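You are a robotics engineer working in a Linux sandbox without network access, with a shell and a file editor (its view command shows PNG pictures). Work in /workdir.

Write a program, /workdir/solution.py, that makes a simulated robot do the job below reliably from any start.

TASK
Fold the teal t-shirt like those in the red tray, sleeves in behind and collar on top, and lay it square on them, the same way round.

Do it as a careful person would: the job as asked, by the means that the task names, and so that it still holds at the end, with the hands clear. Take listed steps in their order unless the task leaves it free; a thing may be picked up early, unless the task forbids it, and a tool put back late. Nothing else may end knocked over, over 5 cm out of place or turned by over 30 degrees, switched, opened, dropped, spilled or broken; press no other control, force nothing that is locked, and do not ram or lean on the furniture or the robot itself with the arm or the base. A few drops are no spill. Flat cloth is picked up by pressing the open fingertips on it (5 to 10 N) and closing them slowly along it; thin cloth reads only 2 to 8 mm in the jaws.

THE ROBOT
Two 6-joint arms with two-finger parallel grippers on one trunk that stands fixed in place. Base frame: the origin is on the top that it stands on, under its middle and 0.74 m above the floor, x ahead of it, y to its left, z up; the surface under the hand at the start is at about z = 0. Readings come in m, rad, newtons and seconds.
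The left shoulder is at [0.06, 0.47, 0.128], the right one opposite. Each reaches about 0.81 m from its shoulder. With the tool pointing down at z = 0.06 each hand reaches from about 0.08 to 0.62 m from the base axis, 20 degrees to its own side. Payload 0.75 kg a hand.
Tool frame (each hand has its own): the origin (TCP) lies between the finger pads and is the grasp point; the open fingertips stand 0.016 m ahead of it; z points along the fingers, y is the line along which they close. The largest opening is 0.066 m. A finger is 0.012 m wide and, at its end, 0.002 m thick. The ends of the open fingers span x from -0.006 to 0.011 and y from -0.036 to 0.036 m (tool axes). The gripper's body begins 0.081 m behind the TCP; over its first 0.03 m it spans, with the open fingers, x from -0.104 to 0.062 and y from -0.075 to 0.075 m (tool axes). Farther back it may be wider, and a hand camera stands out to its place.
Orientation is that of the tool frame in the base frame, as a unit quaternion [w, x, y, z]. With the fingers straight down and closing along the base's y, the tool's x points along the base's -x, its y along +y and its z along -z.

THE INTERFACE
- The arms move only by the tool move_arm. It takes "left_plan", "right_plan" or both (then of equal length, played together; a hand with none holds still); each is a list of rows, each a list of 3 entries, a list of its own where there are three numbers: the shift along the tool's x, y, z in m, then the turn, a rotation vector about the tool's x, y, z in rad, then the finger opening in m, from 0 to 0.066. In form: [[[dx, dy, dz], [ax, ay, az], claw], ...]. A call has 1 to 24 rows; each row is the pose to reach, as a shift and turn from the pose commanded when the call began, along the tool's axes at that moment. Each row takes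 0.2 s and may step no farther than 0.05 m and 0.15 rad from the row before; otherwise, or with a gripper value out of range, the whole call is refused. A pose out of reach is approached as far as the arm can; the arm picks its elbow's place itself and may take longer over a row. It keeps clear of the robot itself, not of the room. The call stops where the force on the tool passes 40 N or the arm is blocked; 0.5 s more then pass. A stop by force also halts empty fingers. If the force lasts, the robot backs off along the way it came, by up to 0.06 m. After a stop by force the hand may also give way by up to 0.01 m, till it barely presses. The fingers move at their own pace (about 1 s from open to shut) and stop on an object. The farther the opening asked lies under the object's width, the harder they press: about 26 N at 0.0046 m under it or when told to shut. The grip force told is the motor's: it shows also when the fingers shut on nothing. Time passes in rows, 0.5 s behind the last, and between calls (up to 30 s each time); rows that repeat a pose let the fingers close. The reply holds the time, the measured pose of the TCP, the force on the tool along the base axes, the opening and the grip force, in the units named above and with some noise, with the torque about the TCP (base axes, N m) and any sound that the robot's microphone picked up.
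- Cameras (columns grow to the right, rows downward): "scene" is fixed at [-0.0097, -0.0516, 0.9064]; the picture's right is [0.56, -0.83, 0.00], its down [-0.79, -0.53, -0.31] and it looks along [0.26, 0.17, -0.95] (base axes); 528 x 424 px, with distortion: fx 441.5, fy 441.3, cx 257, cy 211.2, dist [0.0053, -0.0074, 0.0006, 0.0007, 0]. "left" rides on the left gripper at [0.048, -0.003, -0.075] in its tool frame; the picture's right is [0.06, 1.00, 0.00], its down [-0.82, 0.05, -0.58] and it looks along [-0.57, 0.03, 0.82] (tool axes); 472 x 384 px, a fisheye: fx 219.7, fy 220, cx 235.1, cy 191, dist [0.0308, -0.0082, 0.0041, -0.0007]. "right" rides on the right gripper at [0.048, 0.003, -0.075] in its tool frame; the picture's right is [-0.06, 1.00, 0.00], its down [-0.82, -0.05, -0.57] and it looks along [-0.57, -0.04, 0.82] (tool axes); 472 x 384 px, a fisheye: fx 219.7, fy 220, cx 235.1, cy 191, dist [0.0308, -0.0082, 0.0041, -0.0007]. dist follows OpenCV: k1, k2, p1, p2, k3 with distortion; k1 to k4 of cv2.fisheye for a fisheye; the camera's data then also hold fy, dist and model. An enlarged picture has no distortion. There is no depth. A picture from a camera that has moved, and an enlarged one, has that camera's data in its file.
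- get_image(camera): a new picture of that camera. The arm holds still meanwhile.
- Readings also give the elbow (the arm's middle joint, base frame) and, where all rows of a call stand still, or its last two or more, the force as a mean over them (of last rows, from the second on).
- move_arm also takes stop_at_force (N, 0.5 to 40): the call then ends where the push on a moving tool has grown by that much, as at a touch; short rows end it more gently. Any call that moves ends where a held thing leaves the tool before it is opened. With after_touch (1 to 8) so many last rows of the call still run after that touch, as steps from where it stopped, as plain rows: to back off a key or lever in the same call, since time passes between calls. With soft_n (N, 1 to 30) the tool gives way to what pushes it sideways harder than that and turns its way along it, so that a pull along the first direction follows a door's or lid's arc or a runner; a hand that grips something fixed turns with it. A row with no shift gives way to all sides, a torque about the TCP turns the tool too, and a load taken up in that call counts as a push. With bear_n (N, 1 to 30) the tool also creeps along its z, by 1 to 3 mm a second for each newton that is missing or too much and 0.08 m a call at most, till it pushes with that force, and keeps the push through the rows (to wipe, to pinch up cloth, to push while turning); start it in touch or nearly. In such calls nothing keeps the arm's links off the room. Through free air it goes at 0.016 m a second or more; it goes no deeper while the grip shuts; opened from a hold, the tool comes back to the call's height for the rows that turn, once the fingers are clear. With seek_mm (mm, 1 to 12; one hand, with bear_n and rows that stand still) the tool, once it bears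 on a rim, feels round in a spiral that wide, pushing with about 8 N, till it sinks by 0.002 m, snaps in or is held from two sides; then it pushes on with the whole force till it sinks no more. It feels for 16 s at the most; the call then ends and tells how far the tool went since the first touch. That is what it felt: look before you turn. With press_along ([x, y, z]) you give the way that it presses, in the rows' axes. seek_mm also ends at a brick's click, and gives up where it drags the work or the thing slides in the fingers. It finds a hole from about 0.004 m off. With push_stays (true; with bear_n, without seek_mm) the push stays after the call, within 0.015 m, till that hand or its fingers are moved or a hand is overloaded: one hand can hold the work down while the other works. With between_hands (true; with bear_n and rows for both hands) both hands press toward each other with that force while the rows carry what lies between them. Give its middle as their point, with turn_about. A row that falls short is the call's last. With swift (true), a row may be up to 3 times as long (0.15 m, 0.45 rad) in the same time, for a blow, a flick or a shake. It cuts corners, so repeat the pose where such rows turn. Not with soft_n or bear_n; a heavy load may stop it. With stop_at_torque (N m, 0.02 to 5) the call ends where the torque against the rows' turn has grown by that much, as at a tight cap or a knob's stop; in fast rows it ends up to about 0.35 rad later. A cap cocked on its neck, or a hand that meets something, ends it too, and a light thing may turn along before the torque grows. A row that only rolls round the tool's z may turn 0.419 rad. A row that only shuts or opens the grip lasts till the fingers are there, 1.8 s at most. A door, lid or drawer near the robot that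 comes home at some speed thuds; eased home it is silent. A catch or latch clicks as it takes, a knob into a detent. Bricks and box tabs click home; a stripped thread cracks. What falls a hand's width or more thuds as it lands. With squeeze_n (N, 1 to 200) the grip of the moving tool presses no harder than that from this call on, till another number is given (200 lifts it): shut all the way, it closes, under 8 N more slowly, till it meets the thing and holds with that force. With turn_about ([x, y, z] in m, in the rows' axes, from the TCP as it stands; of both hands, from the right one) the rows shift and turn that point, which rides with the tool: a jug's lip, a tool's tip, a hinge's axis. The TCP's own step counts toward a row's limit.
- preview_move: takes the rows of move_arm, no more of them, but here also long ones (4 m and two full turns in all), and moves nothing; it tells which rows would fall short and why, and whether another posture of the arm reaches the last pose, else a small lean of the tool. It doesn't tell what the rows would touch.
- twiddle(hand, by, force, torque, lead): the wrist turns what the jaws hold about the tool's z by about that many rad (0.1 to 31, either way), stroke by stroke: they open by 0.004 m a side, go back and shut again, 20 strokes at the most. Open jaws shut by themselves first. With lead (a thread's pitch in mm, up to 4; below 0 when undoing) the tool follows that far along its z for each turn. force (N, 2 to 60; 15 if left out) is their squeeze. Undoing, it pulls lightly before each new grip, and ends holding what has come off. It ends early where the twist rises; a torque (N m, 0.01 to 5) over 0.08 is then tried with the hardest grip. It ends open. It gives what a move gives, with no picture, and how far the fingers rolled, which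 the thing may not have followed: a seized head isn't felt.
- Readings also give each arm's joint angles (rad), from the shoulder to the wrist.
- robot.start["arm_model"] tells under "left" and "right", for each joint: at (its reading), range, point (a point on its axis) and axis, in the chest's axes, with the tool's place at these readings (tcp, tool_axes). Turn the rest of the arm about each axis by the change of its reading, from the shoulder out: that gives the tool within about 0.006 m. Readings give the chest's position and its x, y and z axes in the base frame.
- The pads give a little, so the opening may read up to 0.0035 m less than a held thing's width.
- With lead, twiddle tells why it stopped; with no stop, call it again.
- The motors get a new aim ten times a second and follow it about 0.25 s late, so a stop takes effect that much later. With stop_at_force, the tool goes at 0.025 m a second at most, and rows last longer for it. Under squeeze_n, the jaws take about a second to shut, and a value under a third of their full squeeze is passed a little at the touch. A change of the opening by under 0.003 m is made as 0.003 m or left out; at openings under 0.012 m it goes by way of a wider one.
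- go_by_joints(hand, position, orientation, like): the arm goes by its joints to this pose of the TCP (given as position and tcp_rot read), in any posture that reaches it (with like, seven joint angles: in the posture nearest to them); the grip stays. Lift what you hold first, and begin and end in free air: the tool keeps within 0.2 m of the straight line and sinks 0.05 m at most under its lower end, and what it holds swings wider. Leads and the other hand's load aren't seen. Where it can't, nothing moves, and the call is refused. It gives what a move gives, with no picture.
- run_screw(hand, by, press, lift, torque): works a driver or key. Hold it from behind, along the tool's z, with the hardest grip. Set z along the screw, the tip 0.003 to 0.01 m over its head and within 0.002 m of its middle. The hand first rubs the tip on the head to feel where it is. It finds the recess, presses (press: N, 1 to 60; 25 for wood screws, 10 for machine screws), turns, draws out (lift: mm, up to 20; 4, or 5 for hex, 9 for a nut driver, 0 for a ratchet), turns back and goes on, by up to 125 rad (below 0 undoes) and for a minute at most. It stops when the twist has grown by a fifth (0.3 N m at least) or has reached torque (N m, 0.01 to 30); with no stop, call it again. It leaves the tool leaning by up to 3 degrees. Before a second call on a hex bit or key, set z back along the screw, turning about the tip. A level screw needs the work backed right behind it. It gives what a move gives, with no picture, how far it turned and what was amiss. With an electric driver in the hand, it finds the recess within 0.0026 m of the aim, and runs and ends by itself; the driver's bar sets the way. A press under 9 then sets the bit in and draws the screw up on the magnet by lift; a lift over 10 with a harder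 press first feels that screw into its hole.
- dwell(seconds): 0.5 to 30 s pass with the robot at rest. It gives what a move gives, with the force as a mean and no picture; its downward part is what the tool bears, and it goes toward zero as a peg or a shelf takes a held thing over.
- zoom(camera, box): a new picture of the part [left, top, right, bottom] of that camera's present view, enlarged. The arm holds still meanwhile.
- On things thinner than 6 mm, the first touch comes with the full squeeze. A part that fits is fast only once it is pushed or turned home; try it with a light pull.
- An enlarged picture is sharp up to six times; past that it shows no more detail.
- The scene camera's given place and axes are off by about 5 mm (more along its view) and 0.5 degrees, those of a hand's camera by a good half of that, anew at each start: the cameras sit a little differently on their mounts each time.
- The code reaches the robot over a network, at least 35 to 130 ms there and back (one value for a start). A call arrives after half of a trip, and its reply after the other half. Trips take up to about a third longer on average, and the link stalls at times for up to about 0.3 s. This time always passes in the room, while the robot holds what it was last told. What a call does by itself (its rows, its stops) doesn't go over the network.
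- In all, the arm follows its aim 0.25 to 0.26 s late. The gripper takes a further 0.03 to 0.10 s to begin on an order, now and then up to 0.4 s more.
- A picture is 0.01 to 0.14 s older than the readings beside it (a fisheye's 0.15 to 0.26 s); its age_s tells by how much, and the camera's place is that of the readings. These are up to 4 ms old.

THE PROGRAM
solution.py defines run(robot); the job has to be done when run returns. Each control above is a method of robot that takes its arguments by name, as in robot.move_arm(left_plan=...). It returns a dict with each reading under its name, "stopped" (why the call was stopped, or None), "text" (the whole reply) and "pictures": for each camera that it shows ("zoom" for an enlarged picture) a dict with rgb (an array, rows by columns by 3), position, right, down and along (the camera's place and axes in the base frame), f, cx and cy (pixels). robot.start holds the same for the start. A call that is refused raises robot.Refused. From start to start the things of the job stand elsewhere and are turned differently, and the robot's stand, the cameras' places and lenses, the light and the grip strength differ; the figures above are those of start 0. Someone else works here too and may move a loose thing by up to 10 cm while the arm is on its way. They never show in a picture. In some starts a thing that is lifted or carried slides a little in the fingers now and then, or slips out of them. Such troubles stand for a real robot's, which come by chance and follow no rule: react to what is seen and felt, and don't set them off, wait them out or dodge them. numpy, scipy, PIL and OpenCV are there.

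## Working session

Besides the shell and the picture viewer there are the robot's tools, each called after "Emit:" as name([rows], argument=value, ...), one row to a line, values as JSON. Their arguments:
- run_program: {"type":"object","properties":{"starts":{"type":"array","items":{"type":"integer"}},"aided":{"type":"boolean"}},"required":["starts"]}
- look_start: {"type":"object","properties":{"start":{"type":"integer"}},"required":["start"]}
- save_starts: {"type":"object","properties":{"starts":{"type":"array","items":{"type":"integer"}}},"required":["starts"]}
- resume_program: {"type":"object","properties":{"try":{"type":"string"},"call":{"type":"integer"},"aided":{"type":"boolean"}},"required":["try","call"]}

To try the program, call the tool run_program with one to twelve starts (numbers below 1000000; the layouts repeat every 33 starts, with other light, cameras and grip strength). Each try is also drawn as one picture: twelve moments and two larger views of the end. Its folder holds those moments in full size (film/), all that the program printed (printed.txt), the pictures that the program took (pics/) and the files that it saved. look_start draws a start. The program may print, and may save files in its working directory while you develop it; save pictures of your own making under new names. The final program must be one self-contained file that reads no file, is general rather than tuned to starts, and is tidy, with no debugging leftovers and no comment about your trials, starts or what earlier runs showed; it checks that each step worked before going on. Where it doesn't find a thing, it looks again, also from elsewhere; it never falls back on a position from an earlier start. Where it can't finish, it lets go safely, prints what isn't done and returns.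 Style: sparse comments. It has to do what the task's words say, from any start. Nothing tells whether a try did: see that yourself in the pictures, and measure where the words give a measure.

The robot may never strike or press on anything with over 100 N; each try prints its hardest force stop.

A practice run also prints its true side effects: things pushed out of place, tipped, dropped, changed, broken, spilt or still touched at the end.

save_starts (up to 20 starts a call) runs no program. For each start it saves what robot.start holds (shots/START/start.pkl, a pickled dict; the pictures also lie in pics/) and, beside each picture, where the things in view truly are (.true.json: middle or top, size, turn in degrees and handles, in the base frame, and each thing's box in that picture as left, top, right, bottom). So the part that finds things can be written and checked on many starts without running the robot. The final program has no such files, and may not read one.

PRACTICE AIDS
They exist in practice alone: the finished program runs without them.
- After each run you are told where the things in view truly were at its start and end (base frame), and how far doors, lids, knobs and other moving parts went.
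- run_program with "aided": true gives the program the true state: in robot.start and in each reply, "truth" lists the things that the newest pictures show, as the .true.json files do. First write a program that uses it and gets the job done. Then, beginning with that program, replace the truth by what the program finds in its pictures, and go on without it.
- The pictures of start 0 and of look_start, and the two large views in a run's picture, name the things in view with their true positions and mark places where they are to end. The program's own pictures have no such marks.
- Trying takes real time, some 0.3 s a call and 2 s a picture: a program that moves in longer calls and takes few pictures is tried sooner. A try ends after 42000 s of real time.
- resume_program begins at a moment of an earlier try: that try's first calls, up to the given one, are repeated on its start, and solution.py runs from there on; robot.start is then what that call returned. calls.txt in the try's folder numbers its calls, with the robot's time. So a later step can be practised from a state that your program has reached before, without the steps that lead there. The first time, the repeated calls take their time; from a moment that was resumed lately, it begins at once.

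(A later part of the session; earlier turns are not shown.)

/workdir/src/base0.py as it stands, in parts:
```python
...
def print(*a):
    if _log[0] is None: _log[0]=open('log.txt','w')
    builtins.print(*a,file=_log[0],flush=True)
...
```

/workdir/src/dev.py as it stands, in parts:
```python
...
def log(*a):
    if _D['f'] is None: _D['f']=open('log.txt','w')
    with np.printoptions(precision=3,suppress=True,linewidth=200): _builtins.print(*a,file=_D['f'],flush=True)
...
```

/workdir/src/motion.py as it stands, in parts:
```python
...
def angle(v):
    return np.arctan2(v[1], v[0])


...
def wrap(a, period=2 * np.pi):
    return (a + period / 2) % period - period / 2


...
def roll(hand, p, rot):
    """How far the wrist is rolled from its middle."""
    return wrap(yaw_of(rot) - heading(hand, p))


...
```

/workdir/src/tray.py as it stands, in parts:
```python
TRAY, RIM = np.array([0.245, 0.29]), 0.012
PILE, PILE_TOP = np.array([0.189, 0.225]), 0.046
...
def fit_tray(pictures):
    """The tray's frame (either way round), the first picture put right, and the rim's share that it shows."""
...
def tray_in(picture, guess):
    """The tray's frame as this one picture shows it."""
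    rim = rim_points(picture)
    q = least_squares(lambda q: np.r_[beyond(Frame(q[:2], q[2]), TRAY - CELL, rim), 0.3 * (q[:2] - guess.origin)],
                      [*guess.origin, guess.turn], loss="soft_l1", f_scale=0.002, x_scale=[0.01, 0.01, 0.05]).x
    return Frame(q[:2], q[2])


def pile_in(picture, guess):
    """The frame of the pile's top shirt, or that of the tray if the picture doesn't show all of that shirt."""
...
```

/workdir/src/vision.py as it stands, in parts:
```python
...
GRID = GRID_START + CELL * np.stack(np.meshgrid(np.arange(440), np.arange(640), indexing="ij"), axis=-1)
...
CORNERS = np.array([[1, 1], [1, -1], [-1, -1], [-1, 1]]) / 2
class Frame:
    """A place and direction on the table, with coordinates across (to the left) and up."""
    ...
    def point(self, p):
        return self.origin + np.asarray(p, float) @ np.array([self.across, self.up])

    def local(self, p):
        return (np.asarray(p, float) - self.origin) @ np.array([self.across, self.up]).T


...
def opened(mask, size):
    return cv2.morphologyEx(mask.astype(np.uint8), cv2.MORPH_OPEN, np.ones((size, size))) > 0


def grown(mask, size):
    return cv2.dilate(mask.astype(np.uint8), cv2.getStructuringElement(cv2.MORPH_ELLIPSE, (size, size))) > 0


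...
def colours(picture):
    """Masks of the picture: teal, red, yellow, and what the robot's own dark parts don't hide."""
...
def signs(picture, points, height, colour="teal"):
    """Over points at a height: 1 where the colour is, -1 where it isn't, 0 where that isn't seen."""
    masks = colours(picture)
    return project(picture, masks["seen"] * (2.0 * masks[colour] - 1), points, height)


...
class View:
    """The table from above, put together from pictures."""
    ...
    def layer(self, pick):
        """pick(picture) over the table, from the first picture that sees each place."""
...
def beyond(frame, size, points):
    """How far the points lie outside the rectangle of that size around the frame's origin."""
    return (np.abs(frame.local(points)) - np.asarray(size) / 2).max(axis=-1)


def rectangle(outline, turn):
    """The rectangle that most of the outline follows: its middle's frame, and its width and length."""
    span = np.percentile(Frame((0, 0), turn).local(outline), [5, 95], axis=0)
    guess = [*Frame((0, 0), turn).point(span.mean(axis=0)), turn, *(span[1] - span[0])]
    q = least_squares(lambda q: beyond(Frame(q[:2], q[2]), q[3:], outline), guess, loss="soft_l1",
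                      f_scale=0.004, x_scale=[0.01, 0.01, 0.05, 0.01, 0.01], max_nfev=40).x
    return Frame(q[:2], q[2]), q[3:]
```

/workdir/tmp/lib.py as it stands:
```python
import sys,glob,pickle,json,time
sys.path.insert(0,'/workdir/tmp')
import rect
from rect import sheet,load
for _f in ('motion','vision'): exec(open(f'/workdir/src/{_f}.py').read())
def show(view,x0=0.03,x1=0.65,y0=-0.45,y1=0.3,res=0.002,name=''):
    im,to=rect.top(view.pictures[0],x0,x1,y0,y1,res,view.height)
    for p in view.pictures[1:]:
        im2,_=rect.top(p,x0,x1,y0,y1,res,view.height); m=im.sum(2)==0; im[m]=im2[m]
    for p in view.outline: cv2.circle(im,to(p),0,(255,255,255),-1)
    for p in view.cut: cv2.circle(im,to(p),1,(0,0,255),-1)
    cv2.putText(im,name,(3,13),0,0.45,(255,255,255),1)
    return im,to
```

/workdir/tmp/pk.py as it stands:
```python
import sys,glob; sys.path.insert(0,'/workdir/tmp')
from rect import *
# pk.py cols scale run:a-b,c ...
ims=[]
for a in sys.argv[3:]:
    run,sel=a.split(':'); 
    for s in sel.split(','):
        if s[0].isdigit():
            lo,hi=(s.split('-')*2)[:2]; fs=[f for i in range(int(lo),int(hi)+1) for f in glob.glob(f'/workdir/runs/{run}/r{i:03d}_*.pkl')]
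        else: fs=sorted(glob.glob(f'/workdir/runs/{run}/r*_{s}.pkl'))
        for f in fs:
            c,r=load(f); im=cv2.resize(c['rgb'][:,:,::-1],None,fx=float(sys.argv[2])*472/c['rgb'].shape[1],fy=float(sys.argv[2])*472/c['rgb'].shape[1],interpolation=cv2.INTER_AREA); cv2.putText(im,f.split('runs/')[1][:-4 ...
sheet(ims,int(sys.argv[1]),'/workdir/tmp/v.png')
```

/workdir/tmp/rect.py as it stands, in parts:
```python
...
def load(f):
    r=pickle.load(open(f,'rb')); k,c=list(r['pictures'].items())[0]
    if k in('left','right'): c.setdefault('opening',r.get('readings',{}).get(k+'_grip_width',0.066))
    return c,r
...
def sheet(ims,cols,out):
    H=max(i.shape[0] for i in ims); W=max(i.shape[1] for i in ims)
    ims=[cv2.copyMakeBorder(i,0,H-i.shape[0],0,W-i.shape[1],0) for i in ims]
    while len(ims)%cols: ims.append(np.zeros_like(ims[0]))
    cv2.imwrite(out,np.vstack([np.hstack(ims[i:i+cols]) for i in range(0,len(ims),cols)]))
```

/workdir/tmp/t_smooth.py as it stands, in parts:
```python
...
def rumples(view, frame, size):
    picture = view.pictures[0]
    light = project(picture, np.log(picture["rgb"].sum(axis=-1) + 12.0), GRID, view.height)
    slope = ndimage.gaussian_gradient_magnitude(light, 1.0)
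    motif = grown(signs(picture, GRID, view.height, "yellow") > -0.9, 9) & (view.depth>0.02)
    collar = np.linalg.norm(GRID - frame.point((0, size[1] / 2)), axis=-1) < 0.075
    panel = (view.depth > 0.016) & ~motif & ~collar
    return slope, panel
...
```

View /workdir/tmp/v.png

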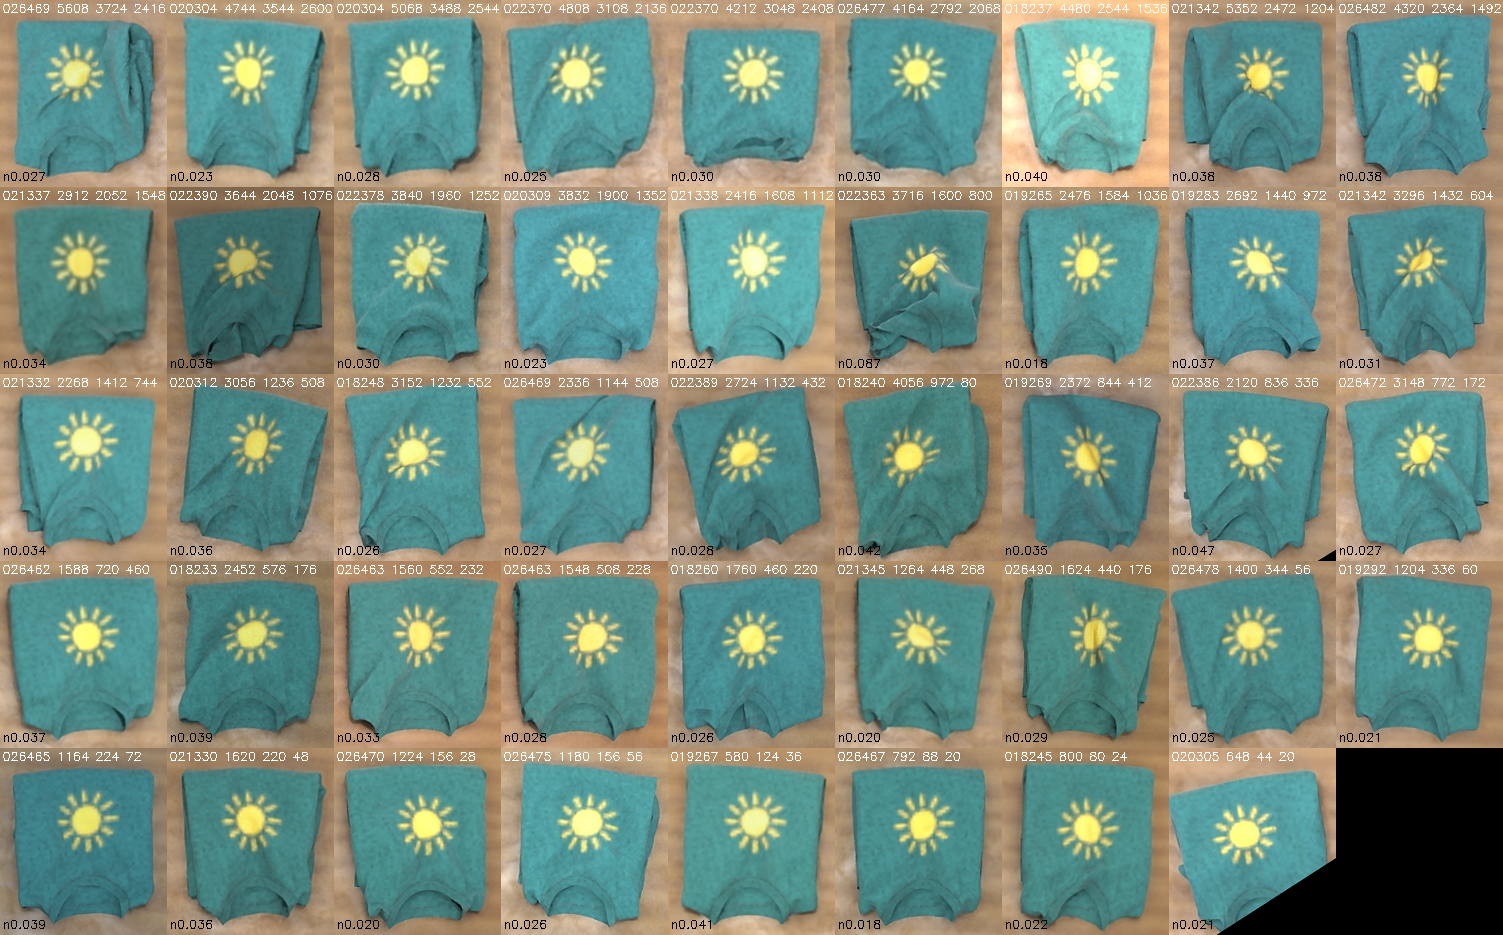

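```bash
cd /workdir; python3 - <<'EOF'
s=open('tmp/t_smooth.py').read()
s=s.replace('''motif = grown(signs(picture, GRID, view.height, "yellow") > -0.9, 9) & (view.depth>0.02)''','''motif = grown((light > np.median(light[view.shape]) + 0.2) & (view.depth > 0.03), 13)''')
open('tmp/t_smooth.py','w').write(s)
EOF
rm -f tmp/v.png; python3 tmp/t_smooth.py Vfolded '018_*' '019_*' '02*'
```

```text
44 [2848, 1848, 1788, 1204, 1192, 992, 912, 864, 820, 752, 740, 732, 604, 600, 568, 536, 508, 496, 452, 408, 356, 352, 352, 316, 228, 224, 212, 192, 164, 160, 116, 92, 52, 52, 44, 32, 20, 20, 20, 12, 4, 0, 0, 0]
```

View /workdir/tmp/v.png

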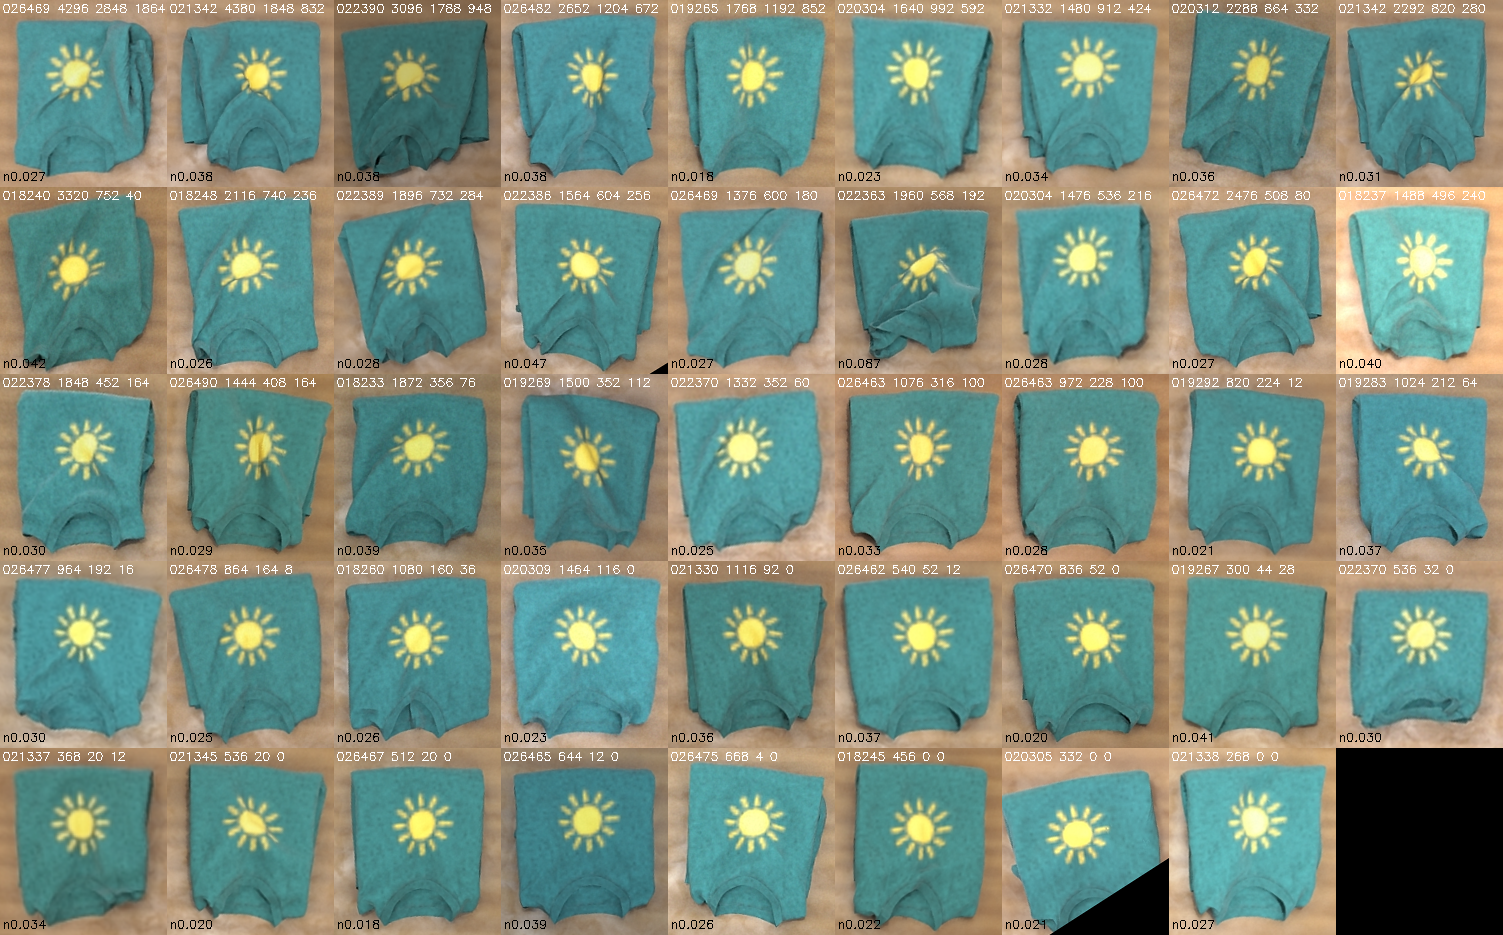

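```bash
cd /workdir; cat > tmp/t_insp.py <<'EOF'
exec(open('/workdir/tmp/lib.py').read()); log=lambda *a:None
exec(open('/workdir/src/tray.py').read()); import re
np.set_printoptions(precision=3,suppress=True,linewidth=200)
ims=[]
def pic(d,l):
    c,_=load(glob.glob(f"{d}/r{int(re.search(r'pic([0-9]+)',l)[1]):03d}_*.pkl")[0]); c=dict(c); c.pop('masks',None); return c
def bare(view,tray):
    yellow=opened(view.layer(lambda p: colours(p)['yellow'])>.5,2)&(beyond(tray,TRAY,GRID)<0)
    return -view.depth[yellow].min(initial=0)
for pat in sys.argv[1:]:
  for d in sorted(glob.glob('/workdir/runs/'+pat)):
    L=[l for l in open(d+'/log.txt') if 'TEXT' not in l]
    T=[i for i,l in enumerate(L) if l.startswith('  tray')]
    B=[i for i,l in enumerate(L) if 'LOOK bundle' in l][-1]
    for i in [[t for t in T if t<B][-1]]+[t for t in T if t>B]:
        hand=pic(d,[l for l in L[:i] if re.match(r'  pic.* (left|right)$',l.strip('\n'))][-1]); sc=pic(d,[l for l in L[:i] if re.match(r'  pic.* scene$',l.strip('\n'))][-1])
        tr,p,share=fit_tray([hand,sc]); p.pop('masks',None)
        t0=np.radians(float(re.findall(r'-?\d+\.\d*',L[i])[2]))
        if i<B:
            tr=Frame(tr.origin,np.pi+wrap(tr.turn,np.pi)); a=pile_in(p,tr); ts=tray_in(sc,tr); b=pile_in(sc,tr)
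            print(d[-3:],'PILE hand',tr.local(a.origin),round(np.degrees(a.turn-tr.turn),1),'scene',ts.local(b.origin),round(np.degrees(b.turn-ts.turn),1),'share',round(share,2)); continue
        out=[]
        for q,fr in ((p,tr),(sc,tray_in(sc,tr))):
            v=View(q,.062)
            if v.area<.01: out.append('none'); continue
            s,size=rectangle(v.outline,fr.turn)
            out.append(f"{fr.local(s.origin)} {np.degrees(wrap(s.turn-fr.turn)):.1f} {size} out {beyond(s,size,v.outline).max():.3f} cut {len(v.cut)} bare {bare(v,fr):.3f}")
        print(d[-3:],round(share,2),*out,sep=' | ')
        if i==T[-1]:
            v=View(p,.062); im,to=show(v,tr.origin[0]-.2,tr.origin[0]+.2,tr.origin[1]-.2,tr.origin[1]+.2,0.0013,d[-3:]); cv2.polylines(im,[np.array([to(x) for x in tr.point(PILE*CORNERS)])],True,(0,255,255)); ims.append(im)
sheet(ims,4,'/workdir/tmp/v.png')
EOF
rm -f tmp/v.png; python3 tmp/t_insp.py '026_*'
```

```text
462 PILE hand [-0.002 -0.   ] 1.4 scene [-0.005  0.003] 0.8 share 0.94
462 | 0.61 | [-0.009 -0.004] 4.5 [0.212 0.207] out 0.016 cut 40 bare -0.000 | [-0.007  0.002] 5.4 [0.206 0.221] out 0.011 cut 0 bare 0.003
462 | 0.54 | [-0.007 -0.001] 5.7 [0.212 0.207] out 0.011 cut 19 bare -0.000 | [-0.008  0.003] 4.7 [0.214 0.214] out 0.011 cut 0 bare 0.005
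462 | 0.3 | [-0.004 -0.002] 5.6 [0.212 0.209] out 0.011 cut 14 bare -0.000 | [-0.005 -0.002] 5.0 [0.214 0.209] out 0.011 cut 0 bare -0.000
462 | 0.36 | [0.003 0.003] 5.4 [0.211 0.209] out 0.009 cut 24 bare -0.000 | [0.006 0.002] 5.2 [0.214 0.21 ] out 0.011 cut 46 bare -0.000
463 PILE hand [-0.003 -0.016] 6.0 scene [ 0.001 -0.019] 1.6 share 0.82
463 | 0.47 | [-0.001  0.015] -2.9 [0.197 0.215] out 0.013 cut 46 bare -0.000 | [-0.043  0.01 ] -2.5 [0.106 0.222] out 0.071 cut 125 bare 0.021
465 PILE hand [-0.002  0.   ] 1.8 scene [-0.002  0.002] 1.9 share 0.91
465 | 0.31 | [0.003 0.002] 0.6 [0.215 0.205] out 0.013 cut 5 bare -0.000 | [-0.024 -0.015] 0.9 [0.152 0.185] out 0.034 cut 93 bare 0.021
467 PILE hand [-0.003 -0.001] 1.9 scene [-0.002  0.002] 2.3 share 0.87
467 | 0.76 | [0.004 0.003] 2.2 [0.191 0.213] out 0.011 cut 6 bare -0.000 | [0.005 0.   ] 1.8 [0.189 0.221] out 0.011 cut 28 bare -0.000
469 PILE hand [-0.005  0.001] 2.1 scene [0. 0.] 0.0 share 0.89
469 | 0.63 | [-0.    -0.002] 4.2 [0.195 0.207] out 0.011 cut 10 bare -0.000 | none
469 | 0.66 | [ 0.002 -0.001] 4.9 [0.194 0.205] out 0.011 cut 0 bare -0.000 | none
469 | 0.73 | [ 0.004 -0.003] 5.3 [0.195 0.205] out 0.011 cut 20 bare -0.000 | none
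469 | 0.72 | [ 0.005 -0.002] 5.0 [0.195 0.206] out 0.011 cut 10 bare -0.000 | none
470 PILE hand [-0.002  0.   ] 2.0 scene [-0.002  0.002] 1.9 share 0.94
470 | 0.74 | [-0.004 -0.001] 2.4 [0.2   0.216] out 0.012 cut 0 bare -0.000 | [-0.005  0.002] 3.3 [0.204 0.225] out 0.011 cut 65 bare -0.000
470 | 0.71 | [-0.005 -0.001] 2.4 [0.2   0.217] out 0.012 cut 11 bare -0.000 | [-0.004  0.002] 2.2 [0.202 0.225] out 0.011 cut 88 bare -0.000
472 PILE hand [-0.002 -0.001] 2.2 scene [0.002 0.001] -0.4 share 0.81
472 | 0.23 | [-0.005 -0.009] -4.8 [0.202 0.212] out 0.015 cut 33 bare -0.000 | [ 0.032 -0.006] -1.6 [0.134 0.22 ] out 0.008 cut 118 bare 0.005
472 | 0.27 | [0.005 0.009] -4.7 [0.202 0.212] out 0.012 cut 35 bare -0.000 | [-0.032  0.006] -1.6 [0.134 0.22 ] out 0.008 cut 118 bare 0.005
475 PILE hand [-0.002 -0.   ] 2.0 scene [-0.002  0.001] 2.1 share 0.93
475 | 0.82 | [-0.004  0.004] -0.7 [0.197 0.21 ] out 0.012 cut 36 bare -0.000 | [0.004 0.004] -0.1 [0.19  0.211] out 0.021 cut 99 bare -0.000
477 PILE hand [-0.003 -0.   ] 2.1 scene [-0.004  0.001] 1.2 share 0.86
477 | 0.51 | [-0.002 -0.003] 2.8 [0.206 0.204] out 0.008 cut 0 bare 0.017 | [0.    0.001] 3.1 [0.204 0.212] out 0.008 cut 0 bare 0.014
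477 | 0.24 | [-0. -0.] 3.4 [0.206 0.204] out 0.010 cut 5 bare 0.022 | [-0.     0.001] 1.9 [0.216 0.207] out 0.011 cut 0 bare 0.021
477 | 0.29 | [-0. -0.] 3.7 [0.206 0.203] out 0.008 cut 5 bare 0.021 | [-0.     0.001] 1.9 [0.216 0.207] out 0.011 cut 0 bare 0.021
477 | 0.59 | [ 0.004 -0.001] 3.1 [0.206 0.203] out 0.010 cut 16 bare 0.023 | [ 0.001 -0.   ] 2.3 [0.215 0.207] out 0.009 cut 0 bare 0.028
477 | 0.72 | [0.005 0.   ] 3.6 [0.206 0.204] out 0.009 cut 6 bare 0.023 | [0.003 0.   ] 2.2 [0.211 0.207] out 0.010 cut 0 bare 0.027
478 PILE hand [-0.002 -0.   ] 1.8 scene [-0.002  0.002] 2.2 share 0.89
478 | 0.25 | [-0.009  0.004] -0.5 [0.209 0.209] out 0.018 cut 19 bare -0.000 | [-0.006  0.01 ] 2.1 [0.208 0.225] out 0.013 cut 57 bare 0.005
482 PILE hand [-0. -0.] 1.7 scene [-0.001 -0.001] 2.6 share 0.89
482 | 0.73 | [0.008 0.004] -4.1 [0.194 0.213] out 0.011 cut 12 bare -0.000 | [-0.027 -0.028] -3.4 [0.124 0.169] out 0.049 cut 117 bare 0.021
490 PILE hand [-0.002 -0.001] 1.6 scene [-0.003  0.001] 1.6 share 0.87
490 | 0.82 | [-0.     0.002] 1.0 [0.187 0.212] out 0.015 cut 0 bare -0.000 | [0.06  0.005] -2.6 [0.068 0.215] out 0.006 cut 111 bare 0.005
```

View /workdir/tmp/v.png

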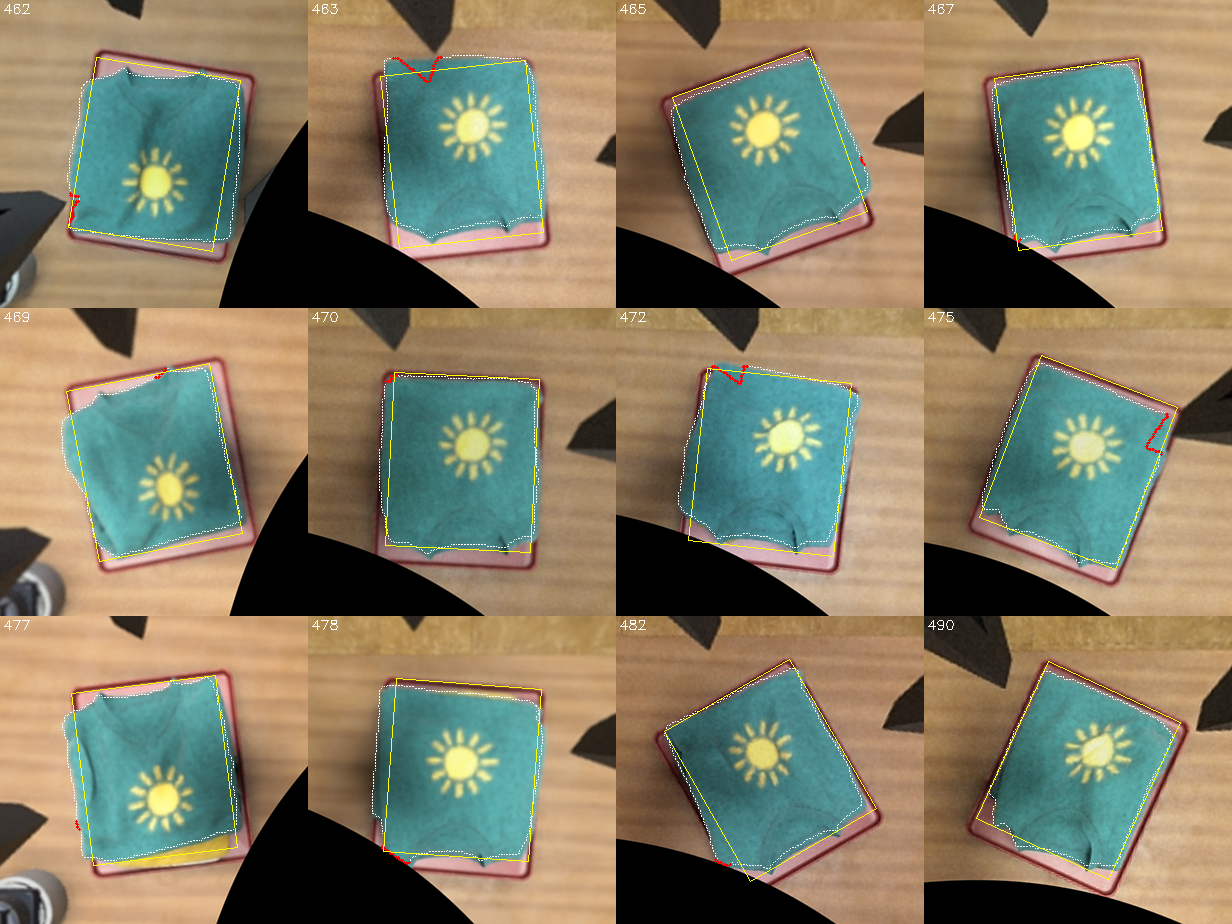

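```bash
cd /workdir; cat > tmp/t_turn.py <<'EOF'
exec(open('/workdir/tmp/lib.py').read()); log=lambda *a:None
exec(open('/workdir/src/tray.py').read()); import re
np.set_printoptions(precision=3,suppress=True,linewidth=200)
def pic(d,l):
    c,_=load(glob.glob(f"{d}/r{int(re.search(r'pic([0-9]+)',l)[1]):03d}_*.pkl")[0]); c=dict(c); c.pop('masks',None); return c
def hands(l):
    m=re.findall(r'\| [lr] (\[.*?\]) e(\[.*?\])',l); P=[np.array(eval(a)) for a,b in m]; E=[np.array(eval(b))/1000 for a,b in m]
    f=lambda a,b:np.degrees(wrap(angle(a-b)-np.pi/2))
    return f(*P),f(P[0]-E[0],P[1]-E[1])
for pat in sys.argv[1:]:
  for d in sorted(glob.glob('/workdir/runs/'+pat)):
    L=[l for l in open(d+'/log.txt') if 'TEXT' not in l]
    for B in [i for i,l in enumerate(L) if 'LOOK bundle' in l]:
        S=[i for i in range(B,min(B+30,len(L))) if 'steer' in L[i]]
        if not S: continue
        sc=pic(d,L[B+1]); t=[float(x) for x in re.findall(r'-?\d+\.\d*',[x for x in L[:B] if x.startswith('  tray')][-1])[:3]]
        pile=pile_in(sc,Frame(t[:2],np.pi+wrap(np.radians(t[2]),np.pi))); pt=np.degrees(wrap(pile.turn-np.pi))
        b,_=rectangle(View(sc,.012).outline,0); G=[i for i in range(B,S[0]) if 'got' in L[i]][0]
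        g=hands(L[G-1]) if '| l' in L[G-1] and '| r' in L[G-1] else (np.nan,np.nan)
        I=[l for l in L[S[1]:] if 'INSPECT' in l][0]; fin=float(re.search(r'\] (-?[\d.]+) \[',I)[1])
        sk=[float(re.search(r'\] (-?[\d.]+) share',L[s])[1]) for s in S]
        print(d[-3:],'cam',sc['position'],'pile %.1f'%pt,'grab-bundle %.1f'%(g[0]-np.degrees(b.turn)),'| hands-pile (real,cmd)',*['(%.1f %.1f)'%tuple(np.array(hands(L[i]))-pt) for i in (S[0]-2,S[0]+1,S[1]+1,S[1]+2)],'| skew',sk,'final',fin)
EOF
python3 tmp/t_turn.py '026_*'
```

```text
462 cam [0.04  0.241 0.918] pile 0.7 grab-bundle -4.8 | hands-pile (real,cmd) (0.0 0.4) (3.0 3.5) (3.8 3.1) (3.8 2.7) | skew [-3.7, 1.6] final 3.8
463 cam [0.031 0.201 0.813] pile 9.9 grab-bundle 8.4 | hands-pile (real,cmd) (-1.7 -1.7) (-2.7 -1.1) (-3.0 0.0) (-0.2 -0.4) | skew [-6.9, -3.7] final -9.9
463 cam [0.031 0.201 0.813] pile 6.3 grab-bundle 5.1 | hands-pile (real,cmd) (-0.0 -1.8) (-1.8 -2.6) (-5.9 -4.1) (-2.6 -3.7) | skew [0.4, 1.8] final -5.2
465 cam [ 0.076 -0.013  0.86 ] pile 6.6 grab-bundle -3.8 | hands-pile (real,cmd) (-1.0 -1.4) (-4.4 -3.7) (-8.2 -6.3) (-4.4 -5.9) | skew [2.4, 4.9] final -0.8
467 cam [ 0.102 -0.073  0.859] pile 7.4 grab-bundle 1.5 | hands-pile (real,cmd) (-0.6 -1.2) (-1.6 -1.6) (-0.7 0.2) (-0.6 0.2) | skew [0.2, -3.4] final -0.3
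469 cam [ 0.128 -0.126  0.884] pile -2.6 grab-bundle -2.7 | hands-pile (real,cmd) (0.8 1.1) (0.8 1.1) (1.9 1.5) (-0.7 1.5) | skew [-2.8, -4.7] final -3.0
469 cam [ 0.128 -0.126  0.884] pile -1.7 grab-bundle -4.1 | hands-pile (real,cmd) (0.2 1.0) (1.7 1.3) (2.5 1.3) (1.3 1.3) | skew [0.0, 0.0] final 3.1
470 cam [0.029 0.135 0.831] pile -2.2 grab-bundle -0.9 | hands-pile (real,cmd) (0.3 -0.5) (-2.5 -2.8) (-4.4 -2.7) (-1.6 -3.1) | skew [2.8, 0.2] final 0.6
472 cam [ 0.126 -0.017  0.854] pile 4.0 grab-bundle 1.1 | hands-pile (real,cmd) (-0.1 -1.1) (-2.2 -1.5) (-4.0 -1.5) (0.2 -1.1) | skew [-0.9, -0.9] final -5.4
475 cam [ 0.112 -0.035  0.855] pile 4.0 grab-bundle -3.6 | hands-pile (real,cmd) (0.8 -0.2) (-4.8 -4.8) (-9.8 -8.2) (-6.6 -8.2) | skew [5.3, 4.5] final -3.3
477 cam [0.107 0.066 0.949] pile -3.0 grab-bundle -2.1 | hands-pile (real,cmd) (0.8 1.2) (3.8 3.8) (5.3 4.2) (1.9 4.2) | skew [-3.1, -0.4] final 3.1
478 cam [ 0.076 -0.077  0.87 ] pile 3.1 grab-bundle -0.5 | hands-pile (real,cmd) (-0.1 -0.8) (-5.4 -4.6) (-7.0 -5.4) (-5.4 -5.0) | skew [5.2, 0.6] final -2.6
482 cam [0.116 0.159 0.838] pile 5.6 grab-bundle 3.0 | hands-pile (real,cmd) (-1.6 -1.0) (-4.1 -1.5) (-4.0 -1.5) (-0.7 -1.5) | skew [-0.1, -3.0] final -7.7
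490 cam [0.081 0.169 0.832] pile 10.7 grab-bundle 3.7 | hands-pile (real,cmd) (0.2 -1.6) (-0.1 -0.1) (2.6 2.0) (2.8 2.0) | skew [-2.9, -4.0] final -1.2
```

```bash
cd /workdir; rm -f tmp/v.png; grep -v TEXT runs/026_start475/log.txt | sed -n 54,184p | grep -E 'pic.*(left|Vs)' | head -12; python3 tmp/pk.py 3 1.12 026_start475:12,13,16,17,20,21
```

```text
  pic12 call45 Vs
  pic13 call46 left
  pic16 call60 Vs
  pic17 call61 left
  pic20 call75 Vs
  pic21 call76 left
  pic24 call90 Vs
  pic26 call92 left
  pic28 call102 Vs
  pic29 call103 left
  pic32 call117 Vs
  pic33 call118 left
```

View /workdir/tmp/v.png

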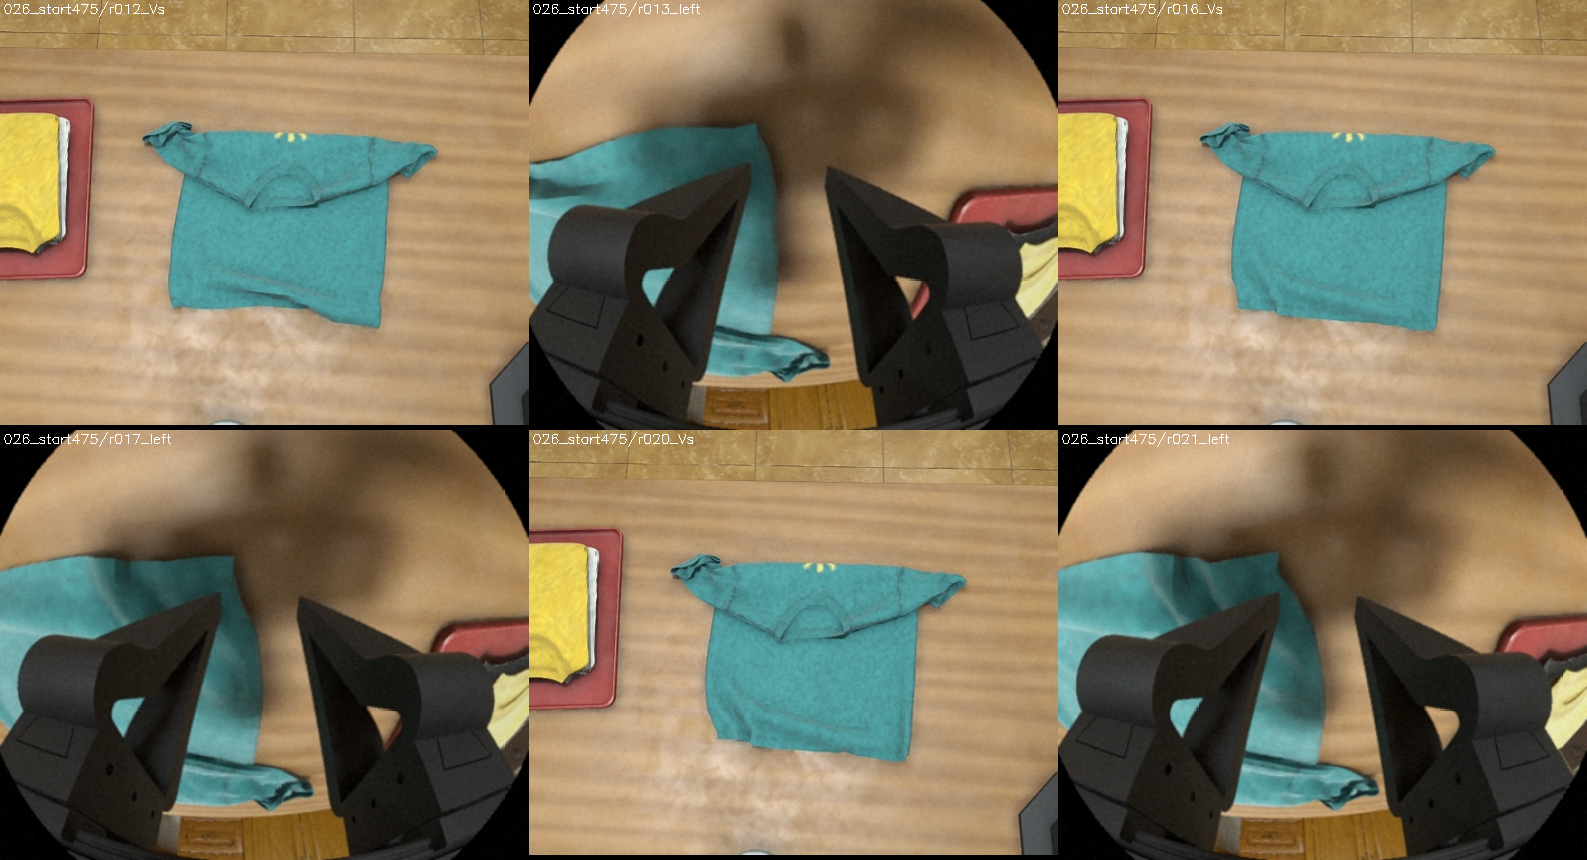

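```bash
cd /workdir; cat > tmp/t_miss.py <<'EOF'
exec(open('/workdir/tmp/lib.py').read()); import re
rows=[]
for pat in sys.argv[1:]:
  for d in sorted(glob.glob('/workdir/runs/'+pat)):
    if not glob.glob(d+'/log.txt'): continue
    L=[l.rstrip() for l in open(d+'/log.txt') if 'TEXT' not in l]; last={}; Y={}; armed={}; n={}
    for i,l in enumerate(L):
        m=re.match(r'  pic(\d+) call\d+ (left|right)$',l)
        if m and i+1<len(L) and L[i+1].startswith('  aim'):
            c,r=load(glob.glob(f'{d}/r{int(m[1]):03d}_*.pkl')[0]); h=m[2]
            Y[h[0]]=Rotation.from_quat(np.roll(r['readings'][h+'_tcp_rot'],-1)).as_matrix(); armed[h[0]]=True; n[h[0]]=0
        if l.startswith(('  got','MISSED')): armed={}
        for h,p,e,F,g,gf in re.findall(r'\| ([lr]) (\[.*?\]) e(\[.*?\]) r\d+ F(\[.*?\]) g([\d.]+)/(\d+)',l):
            s=(np.array(eval(p)),np.array(eval(e)),np.array(eval(F)),float(g))
            if armed.get(h) and h in last and last[h][3]>20 and s[3]<15:
                n[h]+=1; rows.append((d[-12:],h,n[h],s[3],(s[1]-last[h][1])@Y[h][:,1],last[h][2][2],last[h][3],s[0],Y[h][2,1]))
            last[h]=s
ok=np.array([r[3]>.8 for r in rows]); dr=np.array([r[4] for r in rows]); n=np.array([r[2] for r in rows])
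print(len(rows),'first misses',np.sum(~ok&(n==1)),'of',np.sum(n==1),'second',np.sum(~ok&(n==2)),'of',np.sum(n==2))
print('|drift| ok',np.percentile(abs(dr[ok]),[25,50,75,90]))
for r in rows:
    if r[3]<=.8 or r[2]>1: print(r[0],r[1],r[2],'g',r[3],'drift %.0f'%r[4],'F',r[5],'open',r[6],r[7],'tilt %.2f'%r[8])
EOF
python3 tmp/t_miss.py '019_*' '020_*' '021_*' '022_*' '026_*'
```

```text
849 first misses 26 of 823 second 18 of 26
|drift| ok [1.53823289 2.99976001 4.36297362 6.05041881]
019_start265 l 1 g 0.0 drift 5 F 12 open 42.8 [0.489 0.02  0.01 ] tilt -0.06
019_start265 l 2 g 2.3 drift 0 F 2 open 52.0 [0.48  0.01  0.011] tilt -0.06
020_start297 r 1 g 0.0 drift 6 F 11 open 31.6 [ 0.45  -0.118  0.017] tilt 0.01
020_start297 r 2 g 0.0 drift 7 F 11 open 39.4 [ 0.444 -0.11   0.017] tilt 0.01
020_start297 r 1 g 0.0 drift 8 F 11 open 31.6 [ 0.434 -0.108  0.017] tilt 0.01
020_start297 r 2 g 0.0 drift 3 F 7 open 39.8 [ 0.429 -0.105  0.018] tilt 0.01
020_start297 r 1 g 0.0 drift 5 F 11 open 31.2 [ 0.46  -0.143  0.018] tilt 0.01
020_start297 r 2 g 0.8 drift 4 F 10 open 39.8 [ 0.455 -0.137  0.019] tilt 0.01
020_start297 r 1 g 0.0 drift 1 F -3 open 39.0 [ 0.424 -0.126  0.034] tilt 0.00
020_start297 r 2 g 0.0 drift 1 F -1 open 48.4 [ 0.419 -0.119  0.036] tilt 0.00
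020_start297 r 1 g 0.0 drift 1 F -2 open 40.2 [ 0.423 -0.125  0.035] tilt 0.00
020_start297 r 2 g 0.0 drift 1 F -1 open 48.4 [ 0.419 -0.119  0.037] tilt 0.00
020_start297 r 1 g 0.0 drift 1 F -2 open 32.0 [ 0.16  -0.05   0.035] tilt 0.01
020_start297 r 2 g 2.0 drift 1 F -2 open 40.2 [ 0.166 -0.044  0.034] tilt 0.01
020_start299 l 1 g 0.5 drift -1 F -2 open 31.4 [ 0.09  -0.     0.037] tilt 0.01
020_start299 r 1 g 0.0 drift 2 F 3 open 33.6 [ 0.505 -0.004  0.025] tilt 0.00
020_start299 l 2 g 0.0 drift 1 F -2 open 39.6 [ 0.094 -0.01   0.038] tilt 0.01
020_start299 r 2 g 1.9 drift 3 F 7 open 40.3 [ 0.498 -0.008  0.024] tilt 0.00
020_start299 l 1 g 0.0 drift -1 F -2 open 31.7 [ 0.097 -0.002  0.04 ] tilt 0.01
020_start299 r 1 g 0.0 drift 3 F 4 open 31.4 [ 0.508 -0.005  0.025] tilt 0.01
020_start299 l 2 g 0.0 drift 0 F -3 open 40.1 [ 0.103 -0.008  0.037] tilt 0.01
020_start299 r 2 g 2.2 drift 1 F 8 open 40.3 [ 0.503 -0.01   0.024] tilt 0.01
020_start299 l 1 g 0.0 drift -1 F -1 open 40.1 [0.454 0.073 0.043] tilt -0.01
020_start299 l 2 g 0.0 drift -1 F -1 open 48.2 [0.449 0.068 0.047] tilt -0.01
020_start299 l 1 g 0.0 drift -1 F -2 open 40.1 [0.449 0.07  0.045] tilt -0.01
020_start299 l 2 g 0.0 drift -1 F -2 open 48.2 [0.444 0.065 0.045] tilt -0.01
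020_start299 l 1 g 0.7 drift -0 F -1 open 40.1 [0.443 0.069 0.045] tilt -0.00
020_start299 l 2 g 0.0 drift 1 F -2 open 48.5 [0.441 0.062 0.042] tilt -0.00
020_start299 l 1 g 0.0 drift -1 F -3 open 40.1 [ 0.297 -0.005  0.043] tilt -0.01
020_start299 l 2 g 0.0 drift -1 F -2 open 48.2 [ 0.304 -0.007  0.042] tilt -0.01
020_start299 l 1 g 0.5 drift -1 F -2 open 40.1 [ 0.295 -0.005  0.039] tilt -0.01
020_start299 l 2 g 0.0 drift -1 F -2 open 48.0 [ 0.302 -0.006  0.041] tilt -0.01
020_start299 r 1 g 0.0 drift -1 F 3 open 40.1 [ 0.484 -0.081  0.023] tilt 0.01
020_start299 r 2 g 3.8 drift 3 F 6 open 48.0 [ 0.477 -0.081  0.022] tilt 0.01
020_start299 l 1 g 0.0 drift -0 F -1 open 39.6 [ 0.244 -0.058  0.043] tilt -0.01
020_start299 l 2 g 0.5 drift -1 F -1 open 48.2 [ 0.25  -0.056  0.042] tilt -0.01
021_start332 l 1 g 0.0 drift -5 F 23 open 42.8 [ 0.502 -0.003  0.028] tilt -0.08
021_start332 l 2 g 2.7 drift -3 F 17 open 51.1 [ 0.496 -0.006  0.028] tilt -0.08
021_start338 r 1 g 0.0 drift 2 F 20 open 30.9 [ 0.061 -0.226  0.021] tilt -0.00
021_start338 r 2 g 0.0 drift 2 F 18 open 39.3 [ 0.066 -0.221  0.021] tilt -0.00
022_start389 r 1 g 0.0 drift 4 F 21 open 31.5 [ 0.148 -0.23   0.017] tilt -0.01
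022_start389 r 2 g 3.2 drift 5 F 18 open 39.1 [ 0.148 -0.223  0.017] tilt -0.01
026_start463 l 1 g 0.0 drift 11 F 17 open 42.2 [0.51  0.021 0.01 ] tilt -0.08
026_start463 l 2 g 0.0 drift 11 F 17 open 50.2 [0.508 0.02  0.01 ] tilt -0.08
026_start463 l 1 g 0.6 drift 11 F 16 open 42.6 [0.504 0.008 0.009] tilt -0.08
026_start463 l 2 g 2.2 drift 5 F 16 open 50.6 [0.498 0.    0.01 ] tilt -0.08
026_start475 l 1 g 0.0 drift -6 F 21 open 30.6 [0.207 0.072 0.02 ] tilt 0.01
026_start475 l 2 g 0.0 drift -5 F 20 open 39.1 [0.21  0.064 0.019] tilt 0.01
026_start475 l 1 g 0.0 drift -7 F 19 open 31.5 [0.203 0.059 0.019] tilt 0.01
026_start475 l 2 g 0.0 drift -5 F 19 open 39.1 [0.206 0.052 0.019] tilt 0.01
026_start475 l 1 g 0.0 drift -5 F 20 open 31.3 [0.208 0.055 0.019] tilt 0.01
026_start475 l 2 g 0.0 drift -6 F 20 open 39.1 [0.21  0.048 0.019] tilt 0.01
```

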